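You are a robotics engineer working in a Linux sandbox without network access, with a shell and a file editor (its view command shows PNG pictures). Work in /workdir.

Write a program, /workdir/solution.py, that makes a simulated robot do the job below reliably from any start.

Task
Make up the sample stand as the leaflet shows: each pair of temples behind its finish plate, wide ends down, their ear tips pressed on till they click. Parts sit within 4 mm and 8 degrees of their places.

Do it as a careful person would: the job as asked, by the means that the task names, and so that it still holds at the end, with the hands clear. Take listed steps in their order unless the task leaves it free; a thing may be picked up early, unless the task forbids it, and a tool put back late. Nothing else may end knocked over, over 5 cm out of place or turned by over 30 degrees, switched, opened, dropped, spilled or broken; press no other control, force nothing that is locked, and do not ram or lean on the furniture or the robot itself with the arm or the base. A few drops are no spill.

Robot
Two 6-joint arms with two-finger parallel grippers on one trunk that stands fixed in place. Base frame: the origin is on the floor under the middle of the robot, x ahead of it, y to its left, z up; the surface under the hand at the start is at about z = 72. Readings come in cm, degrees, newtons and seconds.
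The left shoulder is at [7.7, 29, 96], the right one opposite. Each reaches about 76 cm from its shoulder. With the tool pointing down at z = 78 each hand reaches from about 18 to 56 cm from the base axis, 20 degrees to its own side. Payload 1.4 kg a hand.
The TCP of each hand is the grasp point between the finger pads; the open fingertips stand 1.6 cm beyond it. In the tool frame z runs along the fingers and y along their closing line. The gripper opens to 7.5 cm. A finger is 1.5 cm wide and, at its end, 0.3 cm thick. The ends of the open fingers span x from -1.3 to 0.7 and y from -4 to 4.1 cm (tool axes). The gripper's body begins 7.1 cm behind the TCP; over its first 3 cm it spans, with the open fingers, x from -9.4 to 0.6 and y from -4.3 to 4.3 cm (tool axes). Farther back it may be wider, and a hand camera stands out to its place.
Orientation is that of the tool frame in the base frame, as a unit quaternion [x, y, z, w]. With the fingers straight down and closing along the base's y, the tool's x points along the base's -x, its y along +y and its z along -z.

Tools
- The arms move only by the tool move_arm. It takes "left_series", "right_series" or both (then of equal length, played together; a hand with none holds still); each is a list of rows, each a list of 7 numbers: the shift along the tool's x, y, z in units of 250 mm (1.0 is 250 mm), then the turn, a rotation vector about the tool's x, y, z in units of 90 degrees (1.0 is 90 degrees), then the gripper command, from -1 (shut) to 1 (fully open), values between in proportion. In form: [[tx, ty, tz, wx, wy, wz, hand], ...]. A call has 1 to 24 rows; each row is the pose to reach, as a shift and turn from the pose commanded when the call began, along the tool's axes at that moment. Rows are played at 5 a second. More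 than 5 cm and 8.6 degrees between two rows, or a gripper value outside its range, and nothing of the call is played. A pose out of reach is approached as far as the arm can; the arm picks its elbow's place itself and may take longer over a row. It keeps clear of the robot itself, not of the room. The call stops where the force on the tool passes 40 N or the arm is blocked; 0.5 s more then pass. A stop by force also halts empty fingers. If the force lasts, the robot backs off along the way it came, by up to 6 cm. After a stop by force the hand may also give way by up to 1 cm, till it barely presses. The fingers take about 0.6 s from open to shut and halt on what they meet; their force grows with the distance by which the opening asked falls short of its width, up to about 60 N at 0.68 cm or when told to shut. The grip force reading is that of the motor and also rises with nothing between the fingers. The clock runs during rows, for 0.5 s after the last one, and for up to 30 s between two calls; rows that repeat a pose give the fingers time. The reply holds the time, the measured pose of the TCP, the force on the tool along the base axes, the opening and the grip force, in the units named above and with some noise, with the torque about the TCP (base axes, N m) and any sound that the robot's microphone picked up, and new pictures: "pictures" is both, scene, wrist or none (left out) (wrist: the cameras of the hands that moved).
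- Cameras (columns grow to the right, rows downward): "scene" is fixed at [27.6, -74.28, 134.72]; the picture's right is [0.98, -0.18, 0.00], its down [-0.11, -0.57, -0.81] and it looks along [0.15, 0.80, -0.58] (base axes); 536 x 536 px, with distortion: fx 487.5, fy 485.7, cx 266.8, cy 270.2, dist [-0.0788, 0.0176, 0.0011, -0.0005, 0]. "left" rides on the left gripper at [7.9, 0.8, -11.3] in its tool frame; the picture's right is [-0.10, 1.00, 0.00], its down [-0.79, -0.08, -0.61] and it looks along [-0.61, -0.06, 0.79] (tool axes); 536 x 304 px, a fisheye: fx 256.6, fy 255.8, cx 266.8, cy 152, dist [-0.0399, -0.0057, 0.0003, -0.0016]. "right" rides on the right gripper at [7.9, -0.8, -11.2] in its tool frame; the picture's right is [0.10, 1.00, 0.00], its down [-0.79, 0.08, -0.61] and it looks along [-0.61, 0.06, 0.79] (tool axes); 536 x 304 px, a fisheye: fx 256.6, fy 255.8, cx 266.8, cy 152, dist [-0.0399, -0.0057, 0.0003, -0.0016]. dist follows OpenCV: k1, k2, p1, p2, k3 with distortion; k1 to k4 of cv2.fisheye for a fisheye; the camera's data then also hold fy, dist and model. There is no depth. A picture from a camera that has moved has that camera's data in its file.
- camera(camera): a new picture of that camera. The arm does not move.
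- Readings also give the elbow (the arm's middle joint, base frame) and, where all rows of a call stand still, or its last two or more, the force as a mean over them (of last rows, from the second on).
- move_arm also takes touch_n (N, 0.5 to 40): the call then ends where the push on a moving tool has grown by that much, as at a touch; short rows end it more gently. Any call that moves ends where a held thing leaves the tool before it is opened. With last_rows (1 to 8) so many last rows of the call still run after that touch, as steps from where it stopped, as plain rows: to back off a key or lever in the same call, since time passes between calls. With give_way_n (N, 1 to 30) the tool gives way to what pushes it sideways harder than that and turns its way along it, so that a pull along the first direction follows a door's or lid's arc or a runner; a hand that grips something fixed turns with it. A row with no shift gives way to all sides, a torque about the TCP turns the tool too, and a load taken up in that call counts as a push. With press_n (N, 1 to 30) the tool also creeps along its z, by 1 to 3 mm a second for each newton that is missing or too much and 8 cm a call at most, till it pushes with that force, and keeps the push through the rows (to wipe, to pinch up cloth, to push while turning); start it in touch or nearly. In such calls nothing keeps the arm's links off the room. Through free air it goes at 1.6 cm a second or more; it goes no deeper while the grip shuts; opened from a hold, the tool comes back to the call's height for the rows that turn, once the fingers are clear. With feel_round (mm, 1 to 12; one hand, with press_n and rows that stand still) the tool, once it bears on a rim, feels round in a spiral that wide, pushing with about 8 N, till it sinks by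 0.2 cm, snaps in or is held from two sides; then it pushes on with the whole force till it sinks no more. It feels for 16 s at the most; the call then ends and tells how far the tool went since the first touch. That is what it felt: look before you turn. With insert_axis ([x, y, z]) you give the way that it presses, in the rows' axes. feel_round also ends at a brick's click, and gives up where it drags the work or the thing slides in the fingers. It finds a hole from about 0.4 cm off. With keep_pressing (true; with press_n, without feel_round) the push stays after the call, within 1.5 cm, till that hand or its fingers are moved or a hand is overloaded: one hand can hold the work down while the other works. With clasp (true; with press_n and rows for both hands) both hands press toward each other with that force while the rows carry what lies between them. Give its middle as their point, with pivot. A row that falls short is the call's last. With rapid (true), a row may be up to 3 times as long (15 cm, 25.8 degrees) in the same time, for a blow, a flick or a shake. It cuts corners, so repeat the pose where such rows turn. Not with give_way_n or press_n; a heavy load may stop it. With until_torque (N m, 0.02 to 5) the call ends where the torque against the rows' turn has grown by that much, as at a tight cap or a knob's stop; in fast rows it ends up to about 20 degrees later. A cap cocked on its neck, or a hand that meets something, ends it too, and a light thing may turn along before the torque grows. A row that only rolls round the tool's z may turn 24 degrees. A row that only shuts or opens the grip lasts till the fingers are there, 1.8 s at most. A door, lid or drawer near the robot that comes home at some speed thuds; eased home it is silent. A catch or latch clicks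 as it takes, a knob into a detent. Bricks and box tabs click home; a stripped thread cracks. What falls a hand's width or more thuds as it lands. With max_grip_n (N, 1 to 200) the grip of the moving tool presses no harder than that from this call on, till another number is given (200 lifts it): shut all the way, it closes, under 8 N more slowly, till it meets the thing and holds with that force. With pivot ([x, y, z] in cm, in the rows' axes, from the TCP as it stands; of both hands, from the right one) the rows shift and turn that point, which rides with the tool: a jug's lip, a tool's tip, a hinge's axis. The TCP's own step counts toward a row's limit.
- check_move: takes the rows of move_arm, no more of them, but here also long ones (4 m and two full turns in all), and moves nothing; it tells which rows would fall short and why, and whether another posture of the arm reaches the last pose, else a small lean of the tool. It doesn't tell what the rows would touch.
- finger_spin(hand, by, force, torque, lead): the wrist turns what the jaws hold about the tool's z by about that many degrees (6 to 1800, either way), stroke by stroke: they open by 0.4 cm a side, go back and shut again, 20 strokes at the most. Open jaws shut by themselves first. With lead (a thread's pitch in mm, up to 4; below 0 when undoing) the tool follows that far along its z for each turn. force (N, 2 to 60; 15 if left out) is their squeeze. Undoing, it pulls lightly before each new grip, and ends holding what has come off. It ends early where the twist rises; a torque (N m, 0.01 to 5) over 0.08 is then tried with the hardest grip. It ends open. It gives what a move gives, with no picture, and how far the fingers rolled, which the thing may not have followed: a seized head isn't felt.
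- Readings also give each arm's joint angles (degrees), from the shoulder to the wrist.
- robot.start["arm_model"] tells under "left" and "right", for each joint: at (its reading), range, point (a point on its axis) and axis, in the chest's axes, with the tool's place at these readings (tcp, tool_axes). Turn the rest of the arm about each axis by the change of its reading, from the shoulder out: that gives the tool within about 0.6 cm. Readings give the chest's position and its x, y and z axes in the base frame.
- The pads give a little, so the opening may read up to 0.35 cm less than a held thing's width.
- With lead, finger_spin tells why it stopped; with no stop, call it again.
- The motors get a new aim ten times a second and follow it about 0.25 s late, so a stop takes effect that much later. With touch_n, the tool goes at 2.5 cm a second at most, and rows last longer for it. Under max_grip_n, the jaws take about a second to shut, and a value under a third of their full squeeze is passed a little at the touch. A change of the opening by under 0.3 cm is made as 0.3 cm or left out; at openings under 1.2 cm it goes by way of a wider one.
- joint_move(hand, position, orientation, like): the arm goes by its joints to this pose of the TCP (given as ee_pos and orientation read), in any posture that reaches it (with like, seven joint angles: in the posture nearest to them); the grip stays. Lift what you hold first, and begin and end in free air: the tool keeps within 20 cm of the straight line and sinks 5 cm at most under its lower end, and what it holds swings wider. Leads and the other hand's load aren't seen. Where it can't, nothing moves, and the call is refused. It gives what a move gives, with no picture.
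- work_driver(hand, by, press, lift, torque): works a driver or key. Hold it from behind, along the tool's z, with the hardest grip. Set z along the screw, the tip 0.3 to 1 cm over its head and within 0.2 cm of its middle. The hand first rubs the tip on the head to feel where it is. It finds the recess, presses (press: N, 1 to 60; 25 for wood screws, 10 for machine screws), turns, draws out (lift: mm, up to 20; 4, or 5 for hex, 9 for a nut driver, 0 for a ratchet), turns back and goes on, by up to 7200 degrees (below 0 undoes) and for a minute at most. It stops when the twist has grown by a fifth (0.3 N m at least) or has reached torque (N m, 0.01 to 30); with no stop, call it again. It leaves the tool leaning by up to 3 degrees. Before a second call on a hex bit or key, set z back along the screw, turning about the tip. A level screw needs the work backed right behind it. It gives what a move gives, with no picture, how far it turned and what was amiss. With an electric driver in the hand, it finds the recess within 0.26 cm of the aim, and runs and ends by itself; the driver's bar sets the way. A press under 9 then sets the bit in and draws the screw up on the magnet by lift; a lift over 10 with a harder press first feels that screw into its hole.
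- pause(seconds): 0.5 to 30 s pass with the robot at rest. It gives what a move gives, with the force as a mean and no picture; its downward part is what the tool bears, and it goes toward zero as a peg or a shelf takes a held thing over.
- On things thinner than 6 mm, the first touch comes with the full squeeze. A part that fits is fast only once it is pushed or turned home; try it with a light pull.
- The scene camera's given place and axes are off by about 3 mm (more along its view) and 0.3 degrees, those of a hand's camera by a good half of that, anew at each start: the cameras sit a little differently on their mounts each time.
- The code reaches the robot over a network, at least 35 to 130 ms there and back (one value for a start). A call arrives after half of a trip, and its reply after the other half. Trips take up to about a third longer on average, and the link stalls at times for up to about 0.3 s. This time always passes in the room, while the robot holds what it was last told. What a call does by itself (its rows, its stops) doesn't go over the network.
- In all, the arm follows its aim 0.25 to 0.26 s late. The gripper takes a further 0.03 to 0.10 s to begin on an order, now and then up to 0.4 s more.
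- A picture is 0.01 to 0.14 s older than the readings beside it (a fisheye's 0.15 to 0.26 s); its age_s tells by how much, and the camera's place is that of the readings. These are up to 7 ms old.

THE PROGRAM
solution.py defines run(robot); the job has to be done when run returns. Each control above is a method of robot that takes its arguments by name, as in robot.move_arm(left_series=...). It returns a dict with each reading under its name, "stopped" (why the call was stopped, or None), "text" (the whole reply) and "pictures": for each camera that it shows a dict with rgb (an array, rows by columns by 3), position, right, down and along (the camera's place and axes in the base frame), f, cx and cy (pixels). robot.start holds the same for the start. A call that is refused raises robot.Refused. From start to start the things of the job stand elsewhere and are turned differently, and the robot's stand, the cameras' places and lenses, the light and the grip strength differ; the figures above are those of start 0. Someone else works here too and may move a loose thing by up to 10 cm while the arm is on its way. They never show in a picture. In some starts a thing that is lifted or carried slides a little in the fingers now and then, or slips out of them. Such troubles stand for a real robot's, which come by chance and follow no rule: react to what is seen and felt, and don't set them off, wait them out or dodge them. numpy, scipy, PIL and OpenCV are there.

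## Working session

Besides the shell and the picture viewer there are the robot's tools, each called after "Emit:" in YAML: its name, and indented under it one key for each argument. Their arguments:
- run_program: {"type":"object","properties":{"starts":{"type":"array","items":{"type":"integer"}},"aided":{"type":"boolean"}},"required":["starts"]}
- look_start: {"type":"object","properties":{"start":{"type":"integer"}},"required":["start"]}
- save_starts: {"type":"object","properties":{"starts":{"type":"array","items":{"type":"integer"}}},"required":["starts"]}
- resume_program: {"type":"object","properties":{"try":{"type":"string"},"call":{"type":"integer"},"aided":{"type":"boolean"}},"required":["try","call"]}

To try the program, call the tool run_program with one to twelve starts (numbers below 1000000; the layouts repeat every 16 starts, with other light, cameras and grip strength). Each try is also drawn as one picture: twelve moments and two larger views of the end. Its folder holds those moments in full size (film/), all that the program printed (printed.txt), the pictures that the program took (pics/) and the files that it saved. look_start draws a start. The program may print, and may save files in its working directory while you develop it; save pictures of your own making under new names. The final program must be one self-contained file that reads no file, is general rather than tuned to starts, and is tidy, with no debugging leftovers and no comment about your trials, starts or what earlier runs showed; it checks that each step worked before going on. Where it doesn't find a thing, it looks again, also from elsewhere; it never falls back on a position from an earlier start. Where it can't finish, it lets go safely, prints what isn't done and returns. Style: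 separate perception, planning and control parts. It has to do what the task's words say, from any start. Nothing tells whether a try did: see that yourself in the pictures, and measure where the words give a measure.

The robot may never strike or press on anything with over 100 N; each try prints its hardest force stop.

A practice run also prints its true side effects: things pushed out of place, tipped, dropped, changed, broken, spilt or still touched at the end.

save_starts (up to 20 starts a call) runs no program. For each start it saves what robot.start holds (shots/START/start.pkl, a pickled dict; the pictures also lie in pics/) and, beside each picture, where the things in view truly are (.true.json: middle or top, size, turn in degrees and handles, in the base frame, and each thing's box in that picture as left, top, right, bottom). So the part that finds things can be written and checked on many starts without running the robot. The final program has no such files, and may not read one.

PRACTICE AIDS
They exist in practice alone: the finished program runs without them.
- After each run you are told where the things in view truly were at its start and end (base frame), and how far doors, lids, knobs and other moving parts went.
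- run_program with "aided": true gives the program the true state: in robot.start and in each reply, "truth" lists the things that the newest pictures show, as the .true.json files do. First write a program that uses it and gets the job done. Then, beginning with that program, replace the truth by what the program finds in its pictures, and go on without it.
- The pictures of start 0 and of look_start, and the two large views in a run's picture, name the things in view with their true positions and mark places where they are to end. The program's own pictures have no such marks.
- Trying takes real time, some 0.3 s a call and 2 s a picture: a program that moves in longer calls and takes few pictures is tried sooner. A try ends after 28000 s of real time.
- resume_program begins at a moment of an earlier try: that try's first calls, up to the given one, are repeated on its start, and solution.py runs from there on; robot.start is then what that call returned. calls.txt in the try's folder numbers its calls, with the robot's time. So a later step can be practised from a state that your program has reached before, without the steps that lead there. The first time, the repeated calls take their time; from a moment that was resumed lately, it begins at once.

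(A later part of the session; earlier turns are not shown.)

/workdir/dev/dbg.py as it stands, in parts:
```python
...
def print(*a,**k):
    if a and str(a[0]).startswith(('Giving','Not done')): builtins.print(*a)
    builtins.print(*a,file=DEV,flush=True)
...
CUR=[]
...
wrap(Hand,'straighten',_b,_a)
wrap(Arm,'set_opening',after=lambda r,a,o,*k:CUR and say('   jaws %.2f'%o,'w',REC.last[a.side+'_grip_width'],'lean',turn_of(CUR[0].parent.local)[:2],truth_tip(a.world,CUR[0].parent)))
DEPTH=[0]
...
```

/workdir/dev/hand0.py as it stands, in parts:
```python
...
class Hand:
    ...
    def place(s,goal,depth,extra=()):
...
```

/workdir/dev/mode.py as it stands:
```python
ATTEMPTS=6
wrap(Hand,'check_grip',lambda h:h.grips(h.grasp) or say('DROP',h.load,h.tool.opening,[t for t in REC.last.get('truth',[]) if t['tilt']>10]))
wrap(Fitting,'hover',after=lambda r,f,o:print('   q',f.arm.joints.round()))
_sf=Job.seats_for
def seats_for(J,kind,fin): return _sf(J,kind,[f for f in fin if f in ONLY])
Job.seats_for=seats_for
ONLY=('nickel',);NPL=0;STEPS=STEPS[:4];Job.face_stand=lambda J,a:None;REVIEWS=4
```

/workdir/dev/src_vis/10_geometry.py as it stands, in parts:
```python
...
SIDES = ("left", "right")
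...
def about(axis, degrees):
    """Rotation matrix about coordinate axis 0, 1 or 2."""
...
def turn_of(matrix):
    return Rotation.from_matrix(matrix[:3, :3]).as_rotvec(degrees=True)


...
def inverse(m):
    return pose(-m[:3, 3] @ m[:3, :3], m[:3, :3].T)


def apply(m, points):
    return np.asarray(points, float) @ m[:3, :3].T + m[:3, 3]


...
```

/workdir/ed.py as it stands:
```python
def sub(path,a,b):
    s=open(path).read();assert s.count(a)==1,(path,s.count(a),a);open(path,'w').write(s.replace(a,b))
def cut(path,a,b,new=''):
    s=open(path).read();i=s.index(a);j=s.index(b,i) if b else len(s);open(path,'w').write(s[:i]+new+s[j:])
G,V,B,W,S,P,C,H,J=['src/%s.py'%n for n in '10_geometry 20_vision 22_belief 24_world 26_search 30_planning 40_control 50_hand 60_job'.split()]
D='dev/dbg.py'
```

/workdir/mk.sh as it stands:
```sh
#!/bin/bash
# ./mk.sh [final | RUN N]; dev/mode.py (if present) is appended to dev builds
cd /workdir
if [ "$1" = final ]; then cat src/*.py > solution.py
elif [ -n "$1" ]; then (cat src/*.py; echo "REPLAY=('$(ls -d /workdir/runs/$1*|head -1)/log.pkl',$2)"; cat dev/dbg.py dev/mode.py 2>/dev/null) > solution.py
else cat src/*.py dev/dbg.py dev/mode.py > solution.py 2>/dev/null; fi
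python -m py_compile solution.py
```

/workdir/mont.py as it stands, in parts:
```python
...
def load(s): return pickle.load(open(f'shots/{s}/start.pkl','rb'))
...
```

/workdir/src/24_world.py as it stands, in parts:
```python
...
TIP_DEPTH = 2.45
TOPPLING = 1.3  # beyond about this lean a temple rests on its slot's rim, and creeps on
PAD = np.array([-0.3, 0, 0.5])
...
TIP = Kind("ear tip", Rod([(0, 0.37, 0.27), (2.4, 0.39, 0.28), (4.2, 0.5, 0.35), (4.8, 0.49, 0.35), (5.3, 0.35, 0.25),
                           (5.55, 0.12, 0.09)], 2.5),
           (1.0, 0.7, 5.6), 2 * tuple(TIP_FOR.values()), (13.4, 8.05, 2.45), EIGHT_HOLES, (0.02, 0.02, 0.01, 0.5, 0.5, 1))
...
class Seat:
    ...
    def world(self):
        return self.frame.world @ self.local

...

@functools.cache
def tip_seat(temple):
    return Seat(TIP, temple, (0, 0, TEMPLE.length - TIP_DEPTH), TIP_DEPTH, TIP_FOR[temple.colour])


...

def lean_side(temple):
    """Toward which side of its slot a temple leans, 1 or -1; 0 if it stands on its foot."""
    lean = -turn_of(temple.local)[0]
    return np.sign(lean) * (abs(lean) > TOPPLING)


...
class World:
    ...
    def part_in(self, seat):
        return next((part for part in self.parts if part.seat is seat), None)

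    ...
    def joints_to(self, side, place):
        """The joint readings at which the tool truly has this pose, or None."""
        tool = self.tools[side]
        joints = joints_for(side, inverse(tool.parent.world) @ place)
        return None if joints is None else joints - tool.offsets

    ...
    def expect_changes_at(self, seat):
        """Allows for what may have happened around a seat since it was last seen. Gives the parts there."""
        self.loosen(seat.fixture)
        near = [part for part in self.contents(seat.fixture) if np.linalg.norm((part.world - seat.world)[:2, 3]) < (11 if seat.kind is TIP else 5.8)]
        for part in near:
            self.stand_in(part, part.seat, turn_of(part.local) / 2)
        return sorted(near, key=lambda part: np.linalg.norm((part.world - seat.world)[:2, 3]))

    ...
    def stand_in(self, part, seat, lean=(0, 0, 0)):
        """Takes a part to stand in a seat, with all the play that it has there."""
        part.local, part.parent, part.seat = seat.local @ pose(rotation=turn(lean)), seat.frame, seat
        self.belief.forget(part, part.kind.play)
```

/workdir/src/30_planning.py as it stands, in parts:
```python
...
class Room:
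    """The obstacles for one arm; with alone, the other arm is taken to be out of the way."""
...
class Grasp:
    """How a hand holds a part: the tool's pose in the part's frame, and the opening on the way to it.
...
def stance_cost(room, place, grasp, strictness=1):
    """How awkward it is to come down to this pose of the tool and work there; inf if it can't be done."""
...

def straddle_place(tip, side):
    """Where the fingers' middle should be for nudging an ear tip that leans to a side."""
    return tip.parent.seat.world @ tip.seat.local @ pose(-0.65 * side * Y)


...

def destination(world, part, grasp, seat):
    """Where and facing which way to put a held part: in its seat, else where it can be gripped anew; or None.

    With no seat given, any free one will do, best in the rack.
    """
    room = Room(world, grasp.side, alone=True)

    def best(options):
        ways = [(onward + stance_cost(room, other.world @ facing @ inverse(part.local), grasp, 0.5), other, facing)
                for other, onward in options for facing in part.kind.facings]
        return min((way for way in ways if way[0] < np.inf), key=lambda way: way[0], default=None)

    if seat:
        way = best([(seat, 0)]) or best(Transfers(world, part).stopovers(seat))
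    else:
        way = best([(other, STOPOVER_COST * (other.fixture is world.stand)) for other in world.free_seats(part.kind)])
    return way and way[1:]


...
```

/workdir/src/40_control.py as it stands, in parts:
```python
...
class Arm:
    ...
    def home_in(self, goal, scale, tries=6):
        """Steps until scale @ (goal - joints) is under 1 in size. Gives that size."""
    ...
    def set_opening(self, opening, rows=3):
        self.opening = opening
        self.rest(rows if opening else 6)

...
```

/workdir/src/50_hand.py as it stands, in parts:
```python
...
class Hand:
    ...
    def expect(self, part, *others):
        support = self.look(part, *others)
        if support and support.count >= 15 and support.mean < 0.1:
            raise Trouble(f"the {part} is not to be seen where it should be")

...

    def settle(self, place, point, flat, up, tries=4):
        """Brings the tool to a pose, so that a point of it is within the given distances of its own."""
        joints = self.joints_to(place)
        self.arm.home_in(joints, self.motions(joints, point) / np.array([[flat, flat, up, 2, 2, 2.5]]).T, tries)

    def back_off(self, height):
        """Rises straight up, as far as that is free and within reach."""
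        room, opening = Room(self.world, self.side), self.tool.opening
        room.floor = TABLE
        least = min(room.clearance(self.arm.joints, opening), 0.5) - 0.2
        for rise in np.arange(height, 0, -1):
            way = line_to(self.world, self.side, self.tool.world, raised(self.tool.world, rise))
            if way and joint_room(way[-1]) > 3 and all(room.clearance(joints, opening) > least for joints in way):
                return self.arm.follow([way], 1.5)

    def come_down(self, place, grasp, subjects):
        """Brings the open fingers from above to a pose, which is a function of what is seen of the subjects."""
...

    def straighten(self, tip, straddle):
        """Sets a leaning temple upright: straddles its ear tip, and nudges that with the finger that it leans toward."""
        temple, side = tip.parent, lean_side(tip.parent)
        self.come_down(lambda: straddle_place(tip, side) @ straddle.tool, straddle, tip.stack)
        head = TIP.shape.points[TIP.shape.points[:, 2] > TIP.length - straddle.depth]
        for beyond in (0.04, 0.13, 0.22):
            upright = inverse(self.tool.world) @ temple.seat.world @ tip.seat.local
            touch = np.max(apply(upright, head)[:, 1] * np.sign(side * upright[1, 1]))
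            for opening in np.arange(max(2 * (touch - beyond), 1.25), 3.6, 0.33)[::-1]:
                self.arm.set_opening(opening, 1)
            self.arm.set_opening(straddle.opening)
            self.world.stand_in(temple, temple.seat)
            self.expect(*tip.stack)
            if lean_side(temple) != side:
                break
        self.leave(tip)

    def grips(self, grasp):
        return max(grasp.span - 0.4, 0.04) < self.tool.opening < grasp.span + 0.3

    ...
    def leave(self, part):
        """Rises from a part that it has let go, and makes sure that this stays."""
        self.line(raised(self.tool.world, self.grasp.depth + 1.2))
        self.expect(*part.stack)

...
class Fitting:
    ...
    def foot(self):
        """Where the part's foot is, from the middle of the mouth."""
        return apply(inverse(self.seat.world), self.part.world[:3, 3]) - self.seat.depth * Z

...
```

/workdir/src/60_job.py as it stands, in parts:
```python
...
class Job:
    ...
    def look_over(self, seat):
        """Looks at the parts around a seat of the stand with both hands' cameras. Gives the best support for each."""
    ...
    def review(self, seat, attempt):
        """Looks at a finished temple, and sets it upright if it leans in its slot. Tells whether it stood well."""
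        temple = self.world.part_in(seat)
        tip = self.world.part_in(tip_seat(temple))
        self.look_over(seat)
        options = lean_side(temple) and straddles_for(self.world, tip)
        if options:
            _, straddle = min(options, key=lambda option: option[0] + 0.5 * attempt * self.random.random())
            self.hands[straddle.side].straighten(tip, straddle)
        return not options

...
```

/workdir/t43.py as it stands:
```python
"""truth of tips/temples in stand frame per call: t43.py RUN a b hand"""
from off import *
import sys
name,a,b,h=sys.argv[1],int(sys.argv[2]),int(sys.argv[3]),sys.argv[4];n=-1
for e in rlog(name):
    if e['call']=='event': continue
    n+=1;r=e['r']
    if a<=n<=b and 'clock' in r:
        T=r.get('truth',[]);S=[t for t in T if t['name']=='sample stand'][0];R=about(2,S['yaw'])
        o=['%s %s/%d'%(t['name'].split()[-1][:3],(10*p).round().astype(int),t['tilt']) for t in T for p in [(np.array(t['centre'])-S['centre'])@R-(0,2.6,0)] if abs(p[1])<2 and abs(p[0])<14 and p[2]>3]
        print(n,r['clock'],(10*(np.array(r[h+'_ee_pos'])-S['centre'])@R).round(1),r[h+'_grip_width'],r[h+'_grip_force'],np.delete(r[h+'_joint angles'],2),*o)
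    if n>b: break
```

View /workdir/v/a.png

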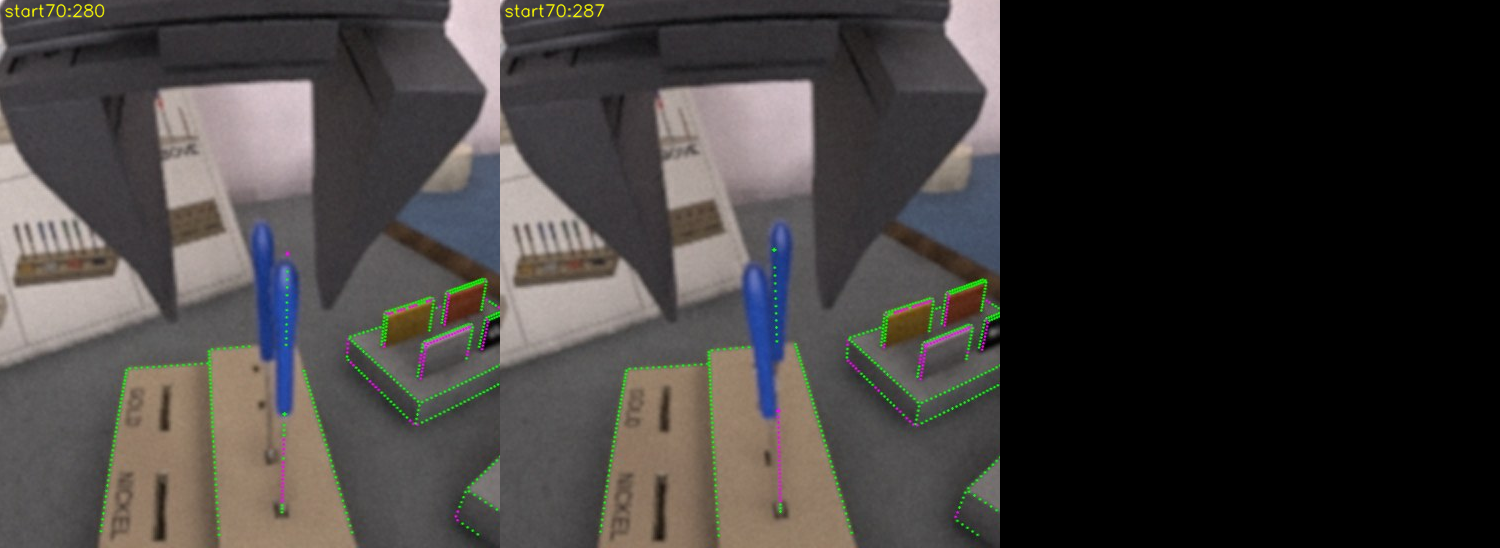

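```bash
cd /workdir && cat > /tmp/e.py <<'EOF'
from ed import *
cut(P,'def straddle_place(tip, side):','def destination(','''def upright_place(tip):
    """An ear tip's pose on a temple that stands straight in its slot."""
    return tip.parent.seat.world @ tip.seat.local


def cages_for(world, tip):
    """Ways to close the fingers before and behind an ear tip without gripping it, each with its cost."""
    rooms = {side: Room(world, side, tip.stack, alone=True) for side in SIDES}
    options = []
    for side, yaw, skew, pitch in itertools.product(SIDES, (0, 180), (0, -12, 12, -24, 24), range(-36, 65, 6)):
        cage = Grasp(TIP, side, yaw + skew, pitch, 1.6)
        cage.span, cage.opening = np.ptp(TIP.shape.points @ cage.tool[:3, 1]) + 0.16, 2.9
        options.append((cage.cost + (skew / 20) ** 2 + stance_cost(rooms[side], upright_place(tip) @ cage.tool, cage), cage))
    return [option for option in options if option[0] < np.inf]


''')
cut(H,'    def straighten(self','    def grips(','''    def straighten(self, tip, cage):
        """Sets a leaning temple on its foot, by closing the fingers loosely round its ear tip's proper place."""
        temple = tip.parent
        subjects = [tip, *self.world.expect_changes_at(tip.seat)]
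        self.come_down(lambda: upright_place(tip) @ cage.tool, cage, subjects)
        for _ in range(3):
            for _ in range(3):
                if abs(apply(inverse(self.tool.world), apply(upright_place(tip) @ cage.tool, PAD))[1]) < 0.05:
                    break
                self.settle(upright_place(tip) @ cage.tool, PAD, 0.04, 0.4, along=0.3)
                self.expect(*subjects)
            self.arm.set_opening(cage.span)
            self.arm.set_opening(cage.opening)
            self.world.stand_in(temple, temple.seat)
            self.expect(*subjects)
            if not leans(temple):
                break
        self.leave(tip)

''')
cut(H,'    def settle(','    def back_off','''    def settle(self, place, point, flat, up, tries=4, along=None):
        """Brings the tool to a pose, so that a point of it is within the given distances of its own.

        Along the fingers' faces a wider distance may be given.
        """
        joints = self.joints_to(place)
        motions = self.motions(joints, point)
        motions[:3] = about(2, 90 - np.degrees(np.arctan2(place[1, 1], place[0, 1]))) @ motions[:3]
        self.arm.home_in(joints, motions / np.array([[along or flat, flat, up, 2, 2, 2.5]]).T, tries)

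''')
cut(W,'def lean_side(','@functools.cache\ndef solids_at','''def leans(temple):
    """Whether a temple rests on its slot's rim rather than on its foot."""
    return abs(turn_of(temple.local)[0]) > TOPPLING


''')
sub(W,"TOPPLING = 1.3  # beyond about this lean a temple rests on its slot's rim, and creeps on","TOPPLING = 1.2")
cut(J,'        options = lean_side(temple)','        return not options','''        options = leans(temple) and cages_for(self.world, tip)
        if options:
            _, cage = min(options, key=lambda option: option[0] + 0.5 * attempt * self.random.random())
            self.hands[cage.side].straighten(tip, cage)
''')
sub(D,"'lean',turn_of(CUR[0].parent.local)[:2],","'off %.2f'%apply(inverse(a.tool.world),apply(upright_place(CUR[0]),(0,0,4.5)))[1],'lean',turn_of(CUR[0].parent.local)[:1],")
EOF
python /tmp/e.py; grep -n "lean_side\|straddl" src/*.py dev/*.py sim.py; ./mk.sh; cat sim.py | head -70
```

```text
sim.py:59:if os.environ.get('LEAN'): lean_side=lambda p:1
"""kinematic dry run with perfect perception: python sim.py layout..."""
import os;os.environ['OMP_NUM_THREADS']='1';os.environ['OPENBLAS_NUM_THREADS']='1'
import glob,sys,pickle,time
for _f in sorted(glob.glob('/workdir/src/*.py'))+['/workdir/dev/layouts.py']: exec(compile(open(_f).read(),_f,'exec'))
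np.set_printoptions(precision=2,suppress=True,linewidth=200)
TEM=[('gold',-1.6,2),('gold',1.6,-2),('nickel',-4.8,-2),('nickel',4.8,2),('copper',4.8,-2),('copper',-4.8,2),('black',1.6,2),('black',-1.6,-2)]
TIPS=[('brown',-1.6,-2),('brown',1.6,2),('blue',-4.8,2),('blue',4.8,-2),('green',-4.8,-2),('green',-1.6,2),('red',1.6,-2),('red',4.8,2)]
PLA=[('gold',-2.7,2),('nickel',-2.7,-2),('copper',2.7,2),('black',2.7,-2)]
def from_layout(W,lay):
    P=lambda k:pose((*lay[k][:2],72),about(2,lay[k][2]))
    for f,k,tab in((W.stand,'stand',0),(W.racks[TEMPLE],'temple',TEM),(W.racks[TIP],'tip',TIPS),(W.racks[PLATE],'plate',PLA)):
        f.local=P(k);f.found=f.known=True
        for p in W.contents(f): p.colour=[n for n,x,y in tab if abs(x-p.local[0,3])+abs(y-p.local[1,3])<.1][0]
    W.leaflet.found=True;W.leaflet.local=pose((max(lay['stand'][0]+14.5,lay['plate'][0]+8),lay['stand'][1]-3,72),about(2,-84))
    if lay['stand'][2]>0: W.leaflet.local[0,3]=max(lay['stand'][0]+21,65)
class Fake:
    class Refused(Exception): pass
    def __init__(s):
        s.q={h:np.array([10,15,85,80,90,10.]) for h in SIDES};s.cmd={h:forward(h,s.q[h]) for h in s.q};s.w={h:7.5 for h in s.q};s.t=0;s.start=s.reply()
    def reply(s):
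        r=dict(stopped=None,text='',pictures={},clock=s.t)
        for h,q in s.q.items():
            T=forward(h,q);r[h+'_ee_pos']=T[:3,3].tolist();r[h+'_orientation']=Rotation.from_matrix(T[:3,:3]).as_quat().tolist();r[h+'_joint angles']=np.insert(q,2,0).tolist()
            r[h+'_grip_width']=max(s.w[h],.3)
        return r
    def move_arm(s,**kw):
        for h in s.q:
            rows=kw.get(h+'_series')
            if not rows: continue
            assert len(rows)<=24;base=s.cmd[h]
            for r in rows:
                T=base@pose(np.array(r[:3])*25,turn(np.array(r[3:6])*90));d=inverse(s.cmd[h])@T
                assert np.linalg.norm(d[:3,3])<=5 and np.linalg.norm(turn_of(d))<=8.6 and -1<=r[6]<=1
                s.cmd[h]=T;a=joints_for(h,T);s.w[h]=(r[6]+1)*3.75;s.t+=.2
                if a is None: print('short');continue
                s.q[h]=a+SAG
        s.t+=.5;return s.reply()
    def joint_move(s,hand,position,orientation,like=None):
        s.cmd[hand]=pose(position,Rotation.from_quat(orientation).as_matrix());return s.reply()
Hand.look=lambda s,*a:None;LAG=LAG*1e-3;LAG_PER_LEVER*=0;LARGEST_PULSE*=0;Hand.grips=lambda s,g:True;Fitting.press_on=lambda s,*a:None;Job.get_bearings=lambda s:None
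def _sl(h,g,p):
    print("turn",h.side,g[:3,3],heading(p[0]),heading(p[-1]));h.world.stand.local=p[-1]
Hand.slide_stand=_sl
_pf=picks_for;OUT=[]
def picks_for(W,seat):
    r=_pf(W,seat)
    if r: OUT.append('%s%s%d/%d/%d:%.1f'%(r[0][1].colour[:2],r[0][2].side[0].upper(),r[0][2].yaw,r[0][2].pitch,r[0][2].depth,r[0][0]))
    return r
_d=Fitting.dip
def d(f):
    OUT[-1]+='|%d'%f.arm.joints[2];_d(f);return True
Fitting.dip=d
_w=Hand.watch_from
def w(h,*a):
    r=_w(h,*a)
    if not r: OUT[-1]+='!V'
    return r
Hand.watch_from=w;World.fit=lambda *a:0;Hand.picture=lambda s:None;World.track=lambda s,*a,**k:{}
if os.environ.get('LEAN'): lean_side=lambda p:1
Hand.expect=lambda *a:0
_st=Hand.straighten
def st(h,t,g):
    _st(h,t,g);OUT.append('S%s%d/%d|%d'%(g.side[0],g.yaw,g.pitch,h.arm.joints[2]))
Hand.straighten=st
if __name__=='__main__':
  ATTEMPTS=2
  for i in map(int,sys.argv[1:]):
    R=Fake();J=Job(R);from_layout(J.world,LAYOUTS[i]);J.world.stand.local[0,3]-=float(os.environ.get('PULL',0));REVIEWS=int(os.environ.get('LEAN',0));t=time.time();OUT.clear()
    try: J.make_up();J.withdraw()
    except Trouble as e: print('FAIL',e)
```

```bash
cd /workdir && sed -i 's/lean_side=lambda p:1/leans=lambda p:1/' sim.py && cat >> dev/mode.py <<'EOF'
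REVIEWS=3
_cf=cages_for
def review(J,seat,attempt):
    temple=J.world.part_in(seat);tip=J.world.part_in(tip_seat(temple));J.look_over(seat)
    o=_cf(J.world,tip);c=min(o,key=lambda o:o[0]+1.5*J.random.random())[1];J.hands[c.side].straighten(tip,c)
    return False
Job.review=review
EOF
./mk.sh; timeout 500 env LEAN=1 python sim.py 3 | tail -3
```

```text
3 cpu 74 sim 942 goR180/56/1:5.6 niR90/48/1:2.7 coR90/40/1:2.4 blR180/28/1:2.4 niL90/32/4:1.4|75 niL90/28/2:1.5|72 goL90/28/2:1.4|78 goL90/24/2:1.5|75 blL90/52/5:1.8|67 blL90/40/4:3.5|57 coL90/40/5:1.3|72 coL90/36/4:1.5|72 brL90/48/2:2.2|106 brL90/56/2:3.6|112 blL90/48/2:2.2|97 blR90/56/2:3.1|62 grL90/40/2:1.8|71 grR90/44/2:2.2|66 reR90/36/2:1.9|63 reR90/32/2:1.7|63 goR180/56/1:5.6|52 niR90/48/1:2.7|69 coR90/40/1:1.8|83 blR90/40/1:1.7|100 Sr168/48|69 Sr168/48|66 Sr168/48|60 Sl12/42|57 Sl12/42|62 Sl12/42|64 Sl12/42|66 Sl12/42|65
```

Emit:
run_program:
  starts: [64,70,72,75]
  aided: true

```text
start 64: the program ran to its end; ended at 469 s after 302 calls; force stops 0; side effects: none; picture: runs/031_start64/film.png
truly, at the start (base frame, cm): sample stand middle [53.5, 2.6, 73.9], turned -85.0 degrees; gold finish plate middle [60.9, -21.5, 74.8], turned -84.0 degrees; gold temple middle [45.3, 30.0, 78.4], turned -67.0 degrees; gold temple middle [42.9, 25.5, 78.4], turned -67.0 degrees; nickel finish plate middle [56.9, -21.9, 74.8], turned -84.0 degrees; nickel temple middle [40.7, 31.5, 78.4], turned -67.0 degrees; nickel temple middle [47.8, 24.1, 78.4], turned -67.0 degrees; copper finish plate middle [61.4, -26.9, 74.8], turned -84.0 degrees; copper temple middle [44.1, 22.5, 78.4], turned -67.0 degrees; copper temple middle [44.1, 32.9, 78.4], turned -67.0 degrees; black finish plate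 middle [57.5, -27.3, 74.8], turned -84.0 degrees; black temple middle [46.6, 27.1, 78.4], turned -67.0 degrees; black temple middle [42.0, 28.6, 78.4], turned -67.0 degrees; brown ear tip middle [35.4, -23.6, 76.0], turned -56.0 degrees; brown ear tip middle [40.5, -24.0, 76.0], turned -56.0 degrees; blue ear tip middle [36.9, -18.7, 76.0], turned -56.0 degrees
truly, at the end (base frame, cm): sample stand middle [53.5, 2.6, 73.9], turned -85.0 degrees; gold finish plate middle [60.9, -21.5, 74.8], turned -84.0 degrees; gold temple middle [45.3, 30.0, 78.4], turned -67.0 degrees; gold temple middle [42.9, 25.5, 78.4], turned -67.0 degrees; nickel finish plate middle [56.9, -21.9, 74.8], turned -84.0 degrees; nickel temple middle [56.1, 4.9, 79.2], turned -84.0 degrees; nickel temple middle [55.6, 8.0, 79.2], turned -82.0 degrees; copper finish plate middle [61.4, -26.9, 74.8], turned -84.0 degrees; copper temple middle [44.1, 22.5, 78.4], turned -67.0 degrees; copper temple middle [44.1, 32.9, 78.4], turned -67.0 degrees; black finish plate middle [57.5, -27.3, 74.8], turned -84.0 degrees; black temple middle [46.6, 27.1, 78.4], turned -67.0 degrees; black temple middle [42.0, 28.6, 78.4], turned -67.0 degrees; brown ear tip middle [35.4, -23.6, 76.0], turned -56.0 degrees; brown ear tip middle [40.5, -24.1, 76.0], turned -56.0 degrees; blue ear tip middle [56.2, 4.9, 84.4], turned -84.0 degrees

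start 70: the program ran to its end; ended at 525 s after 328 calls; force stops 0; side effects: none; picture: runs/031_start70/film.png
truly, at the start (base frame, cm): sample stand middle [41.4, 1.5, 73.9], turned 163.0 degrees; gold finish plate middle [53.1, -15.8, 74.8], turned -90.0 degrees; gold temple middle [51.1, 25.8, 78.4], turned -94.0 degrees; gold temple middle [46.9, 22.8, 78.4], turned -94.0 degrees; nickel finish plate middle [49.1, -15.8, 74.8], turned -90.0 degrees; nickel temple middle [47.7, 29.2, 78.4], turned -94.0 degrees; nickel temple middle [50.7, 19.4, 78.4], turned -94.0 degrees; copper finish plate middle [53.1, -21.2, 74.8], turned -90.0 degrees; copper temple middle [46.7, 19.6, 78.4], turned -94.0 degrees; copper temple middle [51.3, 29.0, 78.4], turned -94.0 degrees; black finish plate middle [49.1, -21.2, 74.8], turned -90.0 degrees; black temple middle [50.9, 22.6, 78.4], turned -94.0 degrees; black temple middle [47.5, 26.0, 78.4], turned -94.0 degrees; brown ear tip middle [35.3, -16.1, 76.0], turned -78.0 degrees; brown ear tip middle [39.9, -18.4, 76.0], turned -78.0 degrees; blue ear tip middle [38.5, -12.2, 76.0], turned -78.0 degrees
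truly, at the end (base frame, cm): sample stand middle [41.4, 1.5, 73.9], turned 163.0 degrees; gold finish plate middle [53.1, -15.8, 74.8], turned -90.0 degrees; gold temple middle [51.1, 25.8, 78.4], turned -94.0 degrees; gold temple middle [46.9, 22.8, 78.4], turned -94.0 degrees; nickel finish plate middle [49.1, -15.8, 74.8], turned -90.0 degrees; nickel temple middle [42.7, -1.3, 79.2], turned 163.0 degrees; copper finish plate middle [53.1, -21.2, 74.8], turned -90.0 degrees; copper temple middle [46.7, 19.6, 78.4], turned -94.0 degrees; copper temple middle [51.3, 29.0, 78.4], turned -94.0 degrees; black finish plate middle [49.1, -21.2, 74.8], turned -90.0 degrees; black temple middle [50.9, 22.6, 78.4], turned -94.0 degrees; black temple middle [47.5, 26.0, 78.4], turned -94.0 degrees; brown ear tip middle [35.3, -16.1, 76.0], turned -78.0 degrees; brown ear tip middle [39.9, -18.4, 76.0], turned -78.0 degrees; blue ear tip middle [45.8, -2.1, 84.4], turned -16.0 degrees; blue ear tip middle [42.8, -1.1, 84.4], turned -17.0 degrees

start 72: the program ran to its end; ended at 720 s after 510 calls; force stops 0; side effects: none; picture: runs/031_start72/film.png
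truly, at the start (base frame, cm): sample stand middle [63.2, -2.8, 73.9], turned -85.0 degrees; gold finish plate middle [66.8, -26.3, 74.8], turned -71.0 degrees; gold temple middle [51.5, 22.8, 78.4], turned -86.0 degrees; gold temple middle [47.7, 19.4, 78.4], turned -86.0 degrees; nickel finish plate middle [63.1, -27.7, 74.8], turned -71.0 degrees; nickel temple middle [47.7, 25.8, 78.4], turned -86.0 degrees; nickel temple middle [51.9, 16.4, 78.4], turned -86.0 degrees; copper finish plate middle [68.6, -31.4, 74.8], turned -71.0 degrees; copper temple middle [47.9, 16.2, 78.4], turned -86.0 degrees; copper temple middle [51.3, 26.0, 78.4], turned -86.0 degrees; black finish plate middle [64.9, -32.8, 74.8], turned -71.0 degrees; black temple middle [51.7, 19.6, 78.4], turned -86.0 degrees; black temple middle [47.9, 22.6, 78.4], turned -86.0 degrees; brown ear tip middle [45.4, -17.1, 76.0], turned -67.0 degrees; brown ear tip middle [50.4, -18.5, 76.0], turned -67.0 degrees; blue ear tip middle [47.9, -12.6, 76.0], turned -67.0 degrees
truly, at the end (base frame, cm): sample stand middle [63.2, -2.8, 73.9], turned -85.0 degrees; gold finish plate middle [66.8, -26.3, 74.8], turned -71.0 degrees; gold temple middle [51.5, 22.8, 78.4], turned -86.0 degrees; nickel finish plate middle [63.1, -27.7, 74.8], turned -71.0 degrees; nickel temple middle [65.6, -0.5, 79.2], turned -77.0 degrees; nickel temple middle [65.3, 2.6, 79.2], turned -78.0 degrees; copper finish plate middle [68.6, -31.4, 74.8], turned -71.0 degrees; copper temple middle [47.9, 16.2, 78.4], turned -86.0 degrees; copper temple middle [51.3, 26.0, 78.4], turned -86.0 degrees; black finish plate middle [64.9, -32.8, 74.8], turned -71.0 degrees; black temple middle [51.7, 19.6, 78.4], turned -86.0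 degrees; black temple middle [47.9, 22.6, 78.4], turned -86.0 degrees; brown ear tip middle [45.4, -17.1, 76.0], turned -67.0 degrees; brown ear tip middle [50.4, -18.5, 76.0], turned -67.0 degrees; blue ear tip middle [65.6, -0.5, 84.4], turned -78.0 degrees; blue ear tip middle [65.3, 2.6, 84.4], turned -78.0 degrees

start 75: the program ran to its end; ended at 544 s after 355 calls; force stops 0; side effects: none; picture: runs/031_start75/film.png
truly, at the start (base frame, cm): sample stand middle [43.9, -3.6, 73.9], turned -83.0 degrees; gold finish plate middle [48.1, -26.6, 74.8], turned -92.0 degrees; gold temple middle [40.4, 24.3, 78.4], turned -101.0 degrees; gold temple middle [35.9, 21.9, 78.4], turned -101.0 degrees; nickel finish plate middle [44.1, -26.5, 74.8], turned -92.0 degrees; nickel temple middle [37.5, 28.1, 78.4], turned -101.0 degrees; nickel temple middle [39.2, 18.0, 78.4], turned -101.0 degrees; copper finish plate middle [47.9, -32.0, 74.8], turned -92.0 degrees; copper temple middle [35.3, 18.7, 78.4], turned -101.0 degrees; copper temple middle [41.0, 27.4, 78.4], turned -101.0 degrees; black finish plate middle [43.9, -31.9, 74.8], turned -92.0 degrees; black temple middle [39.8, 21.1, 78.4], turned -101.0 degrees; black temple middle [36.9, 25.0, 78.4], turned -101.0 degrees; brown ear tip middle [25.8, -18.4, 76.0], turned -61.0 degrees; brown ear tip middle [30.8, -19.2, 76.0], turned -61.0 degrees; blue ear tip middle [27.7, -13.6, 76.0], turned -61.0 degrees
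truly, at the end (base frame, cm): sample stand middle [43.9, -3.6, 73.9], turned -83.0 degrees; gold finish plate middle [48.1, -26.6, 74.8], turned -92.0 degrees; gold temple middle [40.4, 24.3, 78.4], turned -101.0 degrees; gold temple middle [35.9, 21.9, 78.4], turned -101.0 degrees; nickel finish plate middle [44.1, -26.5, 74.8], turned -92.0 degrees; nickel temple middle [45.9, 1.8, 79.2], turned -84.0 degrees; nickel temple middle [46.1, -1.3, 79.2], turned -83.0 degrees; copper finish plate middle [47.9, -32.0, 74.8], turned -92.0 degrees; copper temple middle [35.3, 18.7, 78.4], turned -101.0 degrees; copper temple middle [41.0, 27.4, 78.4], turned -101.0 degrees; black finish plate middle [43.9, -31.9, 74.8], turned -92.0 degrees; black temple middle [39.8, 21.1, 78.4], turned -101.0 degrees; black temple middle [36.9, 25.0, 78.4], turned -101.0 degrees; brown ear tip middle [25.8, -18.4, 76.0], turned -61.0 degrees; brown ear tip middle [30.8, -19.2, 76.0], turned -61.0 degrees; blue ear tip middle [45.9, 1.8, 84.4], turned -84.0 degrees
```

```bash
cd /workdir; cat > t45.py <<'EOF'
import glob,sys,re
for d in sorted(glob.glob('runs/%s*'%sys.argv[1])):
    print('==',d);line=''
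    for l in open(d+'/dev.txt'):
        t=lambda l:' '.join(re.findall(r'(?:temple|tip) \[[^\]]*\]/\d+',l)[-1:]).replace('temple','te').replace('  ',' ')
        if 'LEAN' in l: print(line);line='%s L %s %s'%(l.split()[0],re.findall(r'\[\s*(\S+)',l)[1],t(l))
        elif 'STRAI' in l: line+=' | '+re.sub(r'.*tip |hand, |, depth.*\n|yaw |pitch ','',l)
        elif 'jaws' in l and 'jaws 2.9' not in l: line+=' | in %s %s'%(re.findall(r'off (\S+)',l)[0],t(l))
        elif 'jaws 2.9' in l and '| in' in line: line+=' > '+t(l)
        elif ' left [' in l: line+=' | est '+re.findall(r'left \[\s*(\S+)',l)[0]
        elif 'Trying' in l or 'DROP' in l: line+=' !!'+l.strip()[:70]
    print(line)
EOF
python t45.py 031
```

```text
== runs/031_start64

[170 L -1.86 tip [-0.6 2.9]/2 | left 0, 48 | in -0.03 tip [ 0.2 -0.2]/0 > tip [-0.7 0.9]/0 | est 0.
[188 L -2.49 te [-0.8 1.7]/2 | left 12, 36 | in -0.01 te [-1. -0.3]/0 > te [-1. -0.3]/0 | est 0.05
[206 L -1.82 tip [-0.6 2.9]/2 | left 12, 48 | in -0.02 tip [ 0.2 -0.2]/0 > tip [-0.6 2.9]/2 | in 0.00 tip [0.3 0.8]/0 > tip [-0.6 2.9]/2 | in -0.01 tip [0.3 0.8]/0 > tip [-0.6 2.9]/2 | est -1.67
[237 L -2.64 te [-0.8 1.7]/3 | left 0, 48 | in -0.03 te [-1. -0.3]/0 > te [-1. -0.3]/0 | in 0.01 te [-1. -0.3]/0 > te [-1. -0.3]/0 | in 0.01 te [-1. -0.3]/0 > te [-1. -0.3]/0 | est -1.54
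[259 L -1.92 tip [-0.6 2.9]/2 | left 0, 48 | in -0.04 tip [ 0.2 -0.2]/0 > tip [ 0.2 -0.2]/0 | est 0.
[278 L -2.86 te [-0.7 2.7]/3 | left 12, 36 | in 0.05 te [ 0. -0.4]/1 > te [ 0. -0.4]/1 | est 0.52
== runs/031_start70

[211 L 2. tip [-0.6 -4.4]/2 | right 180, 30 | in -0.06 tip [-1.1 0.6]/0 > tip [-1.1 0.6]/0 | est -0.45
[230 L 2.44 te [-0.6 -3. ]/3 | right 180, 24 | in -0.07 te [-0.2 -0.8]/0 > te [-0.9 -2.1]/2 | est -0.7
[249 L -0.92 tip [-1.1 0.6]/0 | right 180, 24 | in -0.01 tip [-0.8 -0.3]/0 > tip [-1.1 0.6]/0 | est -0.54
[270 L 2.06 te [-0.9 -2.1]/2 | left 180, 30 | in -0.06 te [-0.2 -0.8]/1 > te [-0.6 -3. ]/3 | est 0.32
[288 L -0.92 tip [-1.1 0.6]/0 | right 180, 36 | in -0.04 tip [-0.8 -0.3]/0 > tip [-0.8 -0.3]/0 | est -0.13
[311 L 2.47 te [-0.6 -3. ]/3 | left 180, 36 | in -0.02 te [-0.5 0.1]/0 > te [-0.6 -3. ]/3 | est 1.03
== runs/031_start72
 !!Trying again: the blue ear tip went past its temple !!Trying again: the blue ear tip went past its temple
[381 L 0.42 tip [-0.9 -1.1]/0 | left 24, 60 | in -0.01 tip [-0.9 -1.1]/0 > tip [-0.9 -1.1]/0 | est -0.09
[401 L -2.3 te [-1.9 0.8]/3 | left 24, 60 | in -0.04 te [-1. -1.3]/1 > te [ 0. -0.4]/0 | est 0.29
[418 L 0.08 tip [-0.9 -1.1]/0 | left 24, 60 | in -0.03 tip [-0.8 -0.1]/0 > tip [-0.8 -0.1]/0 | est -0.14
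[443 L 0.16 te [ 0. -0.4]/0 | left 24, 60 | in -0.02 te [ 0. -0.4]/0 > te [ 0. -0.4]/0 | est -0.42
[464 L -0.13 tip [-0.8 -0.1]/0 | left 24, 60 | in 0.00 tip [-0.8 -0.1]/0 > tip [-0.8 -0.1]/0 | est -0.08
[487 L -0.17 te [ 0. -0.4]/0 | left 24, 60 | in -0.00 te [ 0. -0.4]/0 > te [ 0. -0.4]/0 | est -0.12
== runs/031_start75

[219 L 0.15 te [0.1 0.6]/0 | left 0, 42 | in 0.04 tip [0.1 0.6]/0 > tip [0.1 0.6]/0 | est 0.06
[248 L -1.91 tip [1.2 3.4]/2 | left 0, 36 | in -0.02 tip [0.8 0.4]/0 > tip [0.8 0.4]/0 | est -0.28
[267 L 0.07 tip [0.1 0.6]/0 | right 168, 24 | in 0.03 tip [0.2 1.6]/0 > tip [0.2 1.6]/1 | est -1.11
[290 L 0.36 tip [ 0.7 -0.6]/1 | right 180, 36 | in -0.03 tip [0.8 0.4]/0 > tip [0.8 0.4]/0 | est 0.11
[306 L -0.95 te [0.2 1.6]/1 | right 180, 30 | in -0.01 te [0.1 0.6]/0 > te [0.1 0.6]/0 | est 0.33
[335 L -0.92 tip [1. 1.4]/1 | left 0, 42 | in -0.02 tip [0.8 0.4]/0 > tip [0.8 0.4]/0 | est -0.23
```

```bash
cd /workdir && python t40.py 031 | cut -c1-260; grep -E "jaws|STRAI" runs/031_start64/dev.txt | cut -c1-40 | awk '{printf "%s %s %s; ", $1,$3,$4}'; echo; python t43.py 031_start64 178 240 left | cut -c1-170 | awk '{$3=$4=$5="";print}' | sed 's/\[[^]]*\]//1' | cut -c1-150 | awk 'NR%1==0' | head -50
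```

```text
runs/031_start64 [49, 79, 126, 165]
    -5.2 74:1/1 77:2/2 118:1/0 121:2/2 197:0/0 222:2/2 226:3/2 244:0/0 269:3/3 294:1/0
    -2.0 44:0/1 47:0/0 70:0/1 154:1/0 157:2/0 158:1/-1 159:0/0 160:2/2 179:0/0 197:2/2 222:0/0 223:2/2 225:0/0 226:2/2 228:0/0 229:2/2 269:0/0 294:2/2
runs/031_start70 [62, 113, 162, 206]
    -5.2 57:1/-1 151:0/0 155:1/-1 157:3/-3 158:2/-3 160:2/-2 221:0/0 320:1/-1 321:2/-2
    -2.0 108:0/0 111:3/-3 196:2/-2 199:3/-2 200:1/-1 201:3/-2 204:3/-3 240:0/-1 241:2/-2 279:1/-1 280:3/-3 320:0/0 321:3/-3
runs/031_start72 [58, 101, 253, 376]
    -5.2 6/4 225:3/2 229:4/3 231:3/2 232:4/3 240:2/2 243:2/1 244:3/-2 245:2/0 246:3/-2 247:1/1 248:2/2 250:3/2 251:2/2 291:3/2 379:6/2 380:3/1 409:1/-1 410:0/0
    -2.0  306:2/-1 307:4/-3 318:3/-2 319:4/-3 320:3/-2 327:2/-2 330:3/-2 339:4/-3 342:3/-3 343:3/-2 344:4/-3 364:3/-3 367:4/-3 368:1/0 369:4/2 372:0/-1 392:0/0
runs/031_start75 [68, 100, 157, 214]
    -5.2 95:1/1 98:3/2 145:2/3 148:3/2 149:2/2 151:1/0 152:2/2 155:2/1 258:0/0 281:1/-1 297:0/0 326:1/0 347:0/0
    -2.0 63:1/1 66:1/0 204:2/-2 207:3/-2 208:2/0 209:1/2 210:0/1 282:1/2 326:0/1 347:2/-1
[170 STRAIGHTEN blue; [171 jaws 2.90; [179 jaws 0.86; [180 jaws 2.90; [188 STRAIGHTEN blue; [189 jaws 2.90; [197 jaws 0.90; [198 jaws 2.90; [206 STRAIGHTEN blue; [207 jaws 2.90; [222 jaws 0.90; [223 jaws 2.90; [225 jaws 0.90; [226 jaws 2.90; [228 jaws 0.90; [229 jaws 2.90; [237 STRAIGHTEN blue; [238 jaws 2.90; [244 jaws 0.86; [245 jaws 2.90; [247 jaws 0.86; [248 jaws 2.90; [250 jaws 0.86; [251 jaws 2.90; [259 STRAIGHTEN blue; [260 jaws 2.90; [269 jaws 0.86; [270 jaws 2.90; [278 STRAIGHTEN blue; [279 jaws 2.90; [294 jaws 0.90; [295 jaws 2.90; 
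179 292.3    0.82 0.1  tem [-20 0 53]/0 tem [-53 2 53]/2 tip [-20 0 105]/0
180 294.1    2.92 0.1  tem [-20 0 53]/0 tem [-53 2 53]/2 tip [-21 1 105]/0
182 296.7    2.92 0.0  tem [-20 0 53]/0 tem [-53 2 53]/2 tip [-21 1 105]/0
184 298.2    7.48 0.0  tem [-20 0 53]/0 tem [-53 2 53]/2 tip [-21 1 105]/0
185 302.7    ] 7.48 0.0  tem [-20 0 53]/0 tem [-53 2 53]/2 tip [-21 1 105]/0
187 308.0    7.48 0.1  tem [-20 0 53]/0 tem [-53 2 53]/2 tip [-21 1 105]/0
189 309.9    2.86 0.1  tem [-20 0 53]/0 tem [-53 2 53]/2 tip [-21 1 105]/0
190 313.7    ] 2.86 0.1  tem [-20 0 53]/0 tem [-53 2 53]/2 tip [-21 1 105]/0
193 316.7    2.86 0.1  tem [-20 0 53]/0 tem [-53 2 53]/2 tip [-21 1 105]/0
195 318.1    2.86 0.0  tem [-20 0 53]/0 tem [-53 2 53]/2 tip [-21 1 105]/0
197 319.7    ] 0.94 0.1  tem [-21 2 53]/2 tem [-53 0 53]/0 tip [-21 3 105]/2
198 321.1    ] 2.95 0.1  tem [-21 2 53]/2 tem [-53 0 53]/0 tip [-21 3 105]/2
200 323.8    2.95 0.0  tem [-21 2 53]/2 tem [-53 0 53]/0 tip [-21 3 105]/2
202 325.3    7.5 0.0  tem [-21 2 53]/2 tem [-53 0 53]/0 tip [-21 3 105]/2
203 329.2    7.5 0.0  tem [-21 2 53]/2 tem [-53 0 53]/0 tip [-21 3 105]/2
205 331.7    7.5 0.0  tem [-21 2 53]/2 tem [-53 0 53]/0 tip [-21 3 105]/2
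207 333.4    2.95 0.1  tem [-21 2 53]/2 tem [-53 0 53]/0 tip [-21 3 105]/2
208 337.1    2.95 0.0  tem [-21 2 53]/2 tem [-53 0 53]/0 tip [-21 3 105]/2
210 339.2    2.95 0.1  tem [-21 2 53]/2 tem [-53 0 53]/0 tip [-21 3 105]/2
212 341.9    2.95 0.0  tem [-21 2 53]/2 tem [-53 0 53]/0 tip [-21 3 105]/2
214 343.9    2.95 0.0  tem [-21 2 53]/2 tem [-53 0 53]/0 tip [-21 3 105]/2
215 345.1    2.95 0.1  tem [-21 2 53]/2 tem [-53 0 53]/0 tip [-21 3 105]/2
216 346.3    2.95 0.1  tem [-21 2 53]/2 tem [-53 0 53]/0 tip [-21 3 105]/2
218 347.7    2.95 0.2  tem [-21 2 53]/2 tem [-53 0 53]/0 tip [-21 3 105]/2
219 348.9    2.95 0.1  tem [-21 2 53]/2 tem [-53 0 53]/0 tip [-21 3 105]/2
220 350.1    2.95 0.0  tem [-21 2 53]/2 tem [-53 0 53]/0 tip [-21 3 105]/2
222 351.5    ] 0.89 0.5  tem [-20 0 53]/0 tem [-53 2 53]/2 tip [-20 0 105]/0
223 352.9    2.9 0.0  tem [-21 2 53]/2 tem [-53 2 53]/2 tip [-21 3 105]/2
225 354.5    ] 0.97 0.0  tem [-20 0 53]/0 tem [-53 2 53]/2 tip [-20 1 105]/0
226 355.9    2.88 0.1  tem [-21 2 53]/2 tem [-53 2 53]/3 tip [-21 3 105]/2
228 357.5    0.97 0.1  tem [-20 0 53]/0 tem [-53 2 53]/3 tip [-20 1 105]/0
229 358.9    2.86 0.0  tem [-21 2 53]/2 tem [-53 2 53]/3 tip [-21 3 105]/2
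231 361.6    2.86 0.0  tem [-21 2 53]/2 tem [-53 2 53]/3 tip [-21 3 105]/2
233 363.1    ] 7.5 0.1  tem [-21 2 53]/2 tem [-53 2 53]/3 tip [-21 3 105]/2
234 367.0    7.5 0.1  tem [-21 2 53]/2 tem [-53 2 53]/3 tip [-21 3 105]/2
236 369.4    7.5 0.1  tem [-21 2 53]/2 tem [-53 2 53]/3 tip [-21 3 105]/2
238 371.2    2.91 0.2  tem [-21 2 53]/2 tem [-53 2 53]/3 tip [-21 3 105]/2
239 376.0    2.91 0.1  tem [-21 2 53]/2 tem [-53 2 53]/3 tip [-21 3 105]/2
```

```bash
cd /workdir && ls start0/pics shots/0 shots/0/pics 2>/dev/null; python - <<'EOF'
import json,glob
f=glob.glob('shots/0/**/*scene*.true.json',recursive=True)[0]
T=json.load(open(f));print(type(T))
L=T if isinstance(T,list) else T.get('things',T)
for t in (L if isinstance(L,list) else [L])[:40]:
    if 'brown' in str(t)[:60] or 'stand' in str(t)[:60] or 'leaflet' in str(t)[:60]: print(str(t)[:500])
EOF
cat fin.py | head -30; python fin.py 027 | cut -c1-220 | head -40
```

```text
shots/0:
pics
start.pkl

shots/0/pics:
000_left.json
000_left.png
000_left.true.json
000_right.json
000_right.png
000_right.true.json
000_scene.json
000_scene.png
000_scene.true.json

start0/pics:
000_left.json
000_left.png
000_right.json
000_right.png
000_scene.json
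000_scene.png
<class 'dict'>
{'name': 'sample stand', 'centre': [53.5, 2.6, 73.9], 'size': [29.2, 10.4, 3.8], 'yaw': -85.0, 'tilt': 0, 'foot_top_z': [72.0, 75.8], 'box': [301, 248, 378, 339]}
{'name': 'brown ear tip', 'centre': [35.4, -23.6, 76.0], 'size': [1.0, 0.7, 5.6], 'yaw': -56.0, 'tilt': 0, 'foot_top_z': [73.2, 78.8], 'box': [255, 370, 262, 392]}
{'name': 'brown ear tip', 'centre': [40.5, -24.0, 76.0], 'size': [1.0, 0.7, 5.6], 'yaw': -56.0, 'tilt': 0, 'foot_top_z': [73.2, 78.8], 'box': [288, 367, 295, 390]}
"""final truth offsets in stand frame: python fin.py RUN"""
import glob,sys,pickle,numpy as np
np.set_printoptions(precision=1,suppress=True,linewidth=200)
COL=dict(gold=-10.8,nickel=-3.6,copper=3.6,black=10.8,brown=-10.8,blue=-3.6,green=3.6,red=10.8)
for d in sorted(glob.glob('runs/%s*'%sys.argv[1])):
    last={};S=None
    with open(d+'/log.pkl','rb') as f:
        while True:
            try: e=pickle.load(f)
            except Exception: break
            T=e.get('r',{}).get('truth') if isinstance(e.get('r'),dict) else None
            if not T: continue
            s=[t for t in T if t['name']=='sample stand']
            if s: S=s[0]
            if not S: continue
            a=np.radians(S['yaw']);R=np.array([[np.cos(a),-np.sin(a),0],[np.sin(a),np.cos(a),0],[0,0,1]])
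            for t in T:
                c=t['name'].split()[0]
                if c not in COL: continue
                p=(np.array(t['centre'])-S['centre'])@R
                if abs(p[0]-COL[c])<2.6 and abs(p[1])<4 and p[2]<11:
                    x=COL[c]+(0 if 'plate' in t['name'] else 1.6*np.sign(p[0]-COL[c]))
                    last[t['name'].split()[-1],round(x,1)]=(10*(p-(x,-2.6 if 'plate' in t['name'] else 2.6,dict(plate=1.7,temple=5.3,tip=10.5)[t['name'].split()[-1]])),t['tilt'])
    print(d)
    for k in('temple','tip','plate'):
        print('  %6s'%k,' '.join('%3.0f,%2.0f,%1.0f/%d'%(*v[0],v[1]) for kk,v in sorted(last.items()) if kk[0]==k))
runs/027_start64
  temple  -0, 2,-0/3   0, 2,-0/3   0, 1,-0/0  -1, 2,-0/3  -0, 2,-0/3  -0, 3,-0/3  -0, 2,-0/3  -0, 2,-0/3
     tip  -1, 5,0/3   0, 5,0/3   0, 2,0/0
   plate   0, 0,-0/0  -0, 0,-0/0  -0,-0,-0/0   0, 0,-0/0
runs/027_start65
  temple  -1, 2,-0/3  -0, 1,-0/3  -1, 3,-0/3  -0, 2,-0/2  -1, 3,-0/3  -1, 4,-0/3  -1, 4,-0/3  -1, 4,-0/3
     tip  -1, 4,0/3  -1, 4,0/3  -0, 5,0/3  -0, 3,0/2
   plate  -1,-1,-0/0  -0, 0,-0/0  -0, 1,-0/0   0, 1,-0/0
runs/027_start67
  temple   0,-3,-0/3   0, 1,-0/3   1,-3,-0/3   0, 1,-0/2   1, 1,-0/2   0, 2,-0/2  -0, 2,-0/2   1, 2,-0/2
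     tip   0,-6,0/3   0, 4,0/3   1,-5,0/3   0, 3,0/2   1, 3,0/2
   plate   4,-3,64/1
runs/027_start68
  temple  -0, 2,-0/3  -1, 2,-0/3  -1, 2,-0/3  -1, 2,-0/3  -1, 3,-0/3  -1, 0,-0/0  -1, 1,-0/0  -0, 4,-0/3
     tip  -0, 5,0/3  -0, 5,0/3  -1, 5,0/3
   plate   0, 0,-0/0  -0, 0,-0/0  -0, 0,-0/0  -1, 1,-0/0
runs/027_start70
  temple  -0, 1,-0/3   0,-3,-0/3  -0,-2,-0/3  -1, 2,-0/3  -0, 2,-0/3  -1,-2,-0/3  -1,-2,-0/3  -1,-2,-0/3
     tip  -0, 4,0/3   0,-6,0/3  -0,-5,0/3  -1, 4,0/3
   plate   3, 7,44/2   0,-0,-0/0
runs/027_start72
  temple  -0, 2,-0/3   0, 2,-0/3  -1, 2,-0/3  -1, 2,-0/3  -0, 2,-0/3  -0, 3,-0/3  -0,-1,-0/1  -0, 2,-0/3
     tip  -1, 4,0/3   0, 4,0/3  -0, 5,0/3
   plate   1,-0,-0/0  -0,-0,-0/0   0, 0,-0/0
runs/027_start73
  temple 
     tip 
   plate 
runs/027_start74
  temple  -0, 1,-0/0  -0, 3,-0/3   0, 2,-0/3  -0, 2,-0/3   0,-3,-0/3  -0,-3,-0/3  -0, 1,-0/2   0, 0,-0/1
     tip  -0, 1,0/0  -0, 5,0/3  -0, 5,0/3  -0, 5,0/3
   plate  -1, 0,-0/0  -1,-0,-0/0  -0,-0,-0/0  -0,-1,-0/0
runs/027_start75
  temple   1, 3,-0/3  -0, 3,-0/3   1,-2,-0/3   0, 3,-0/3   1, 2,-0/3   1, 2,-0/3   1, 2,-0/3   0, 1,-0/2
     tip   1, 6,0/3   0, 5,0/3   0,-5,0/3   0, 4,0/2
   plate   1, 1,-0/0  -0, 0,-0/0   1, 0,-0/0  -0,-0,-0/0
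runs/027_start77
  temple  -0, 1,-0/3  -0, 1,-0/3  -0, 2,-0/3  -0, 2,-0/3  -0, 2,-0/3  -0, 2,-0/3  -0, 3,-0/3  -1, 1,-0/1
     tip  -0, 4,0/3  -1, 4,0/3  -0, 4,0/3
   plate 
```

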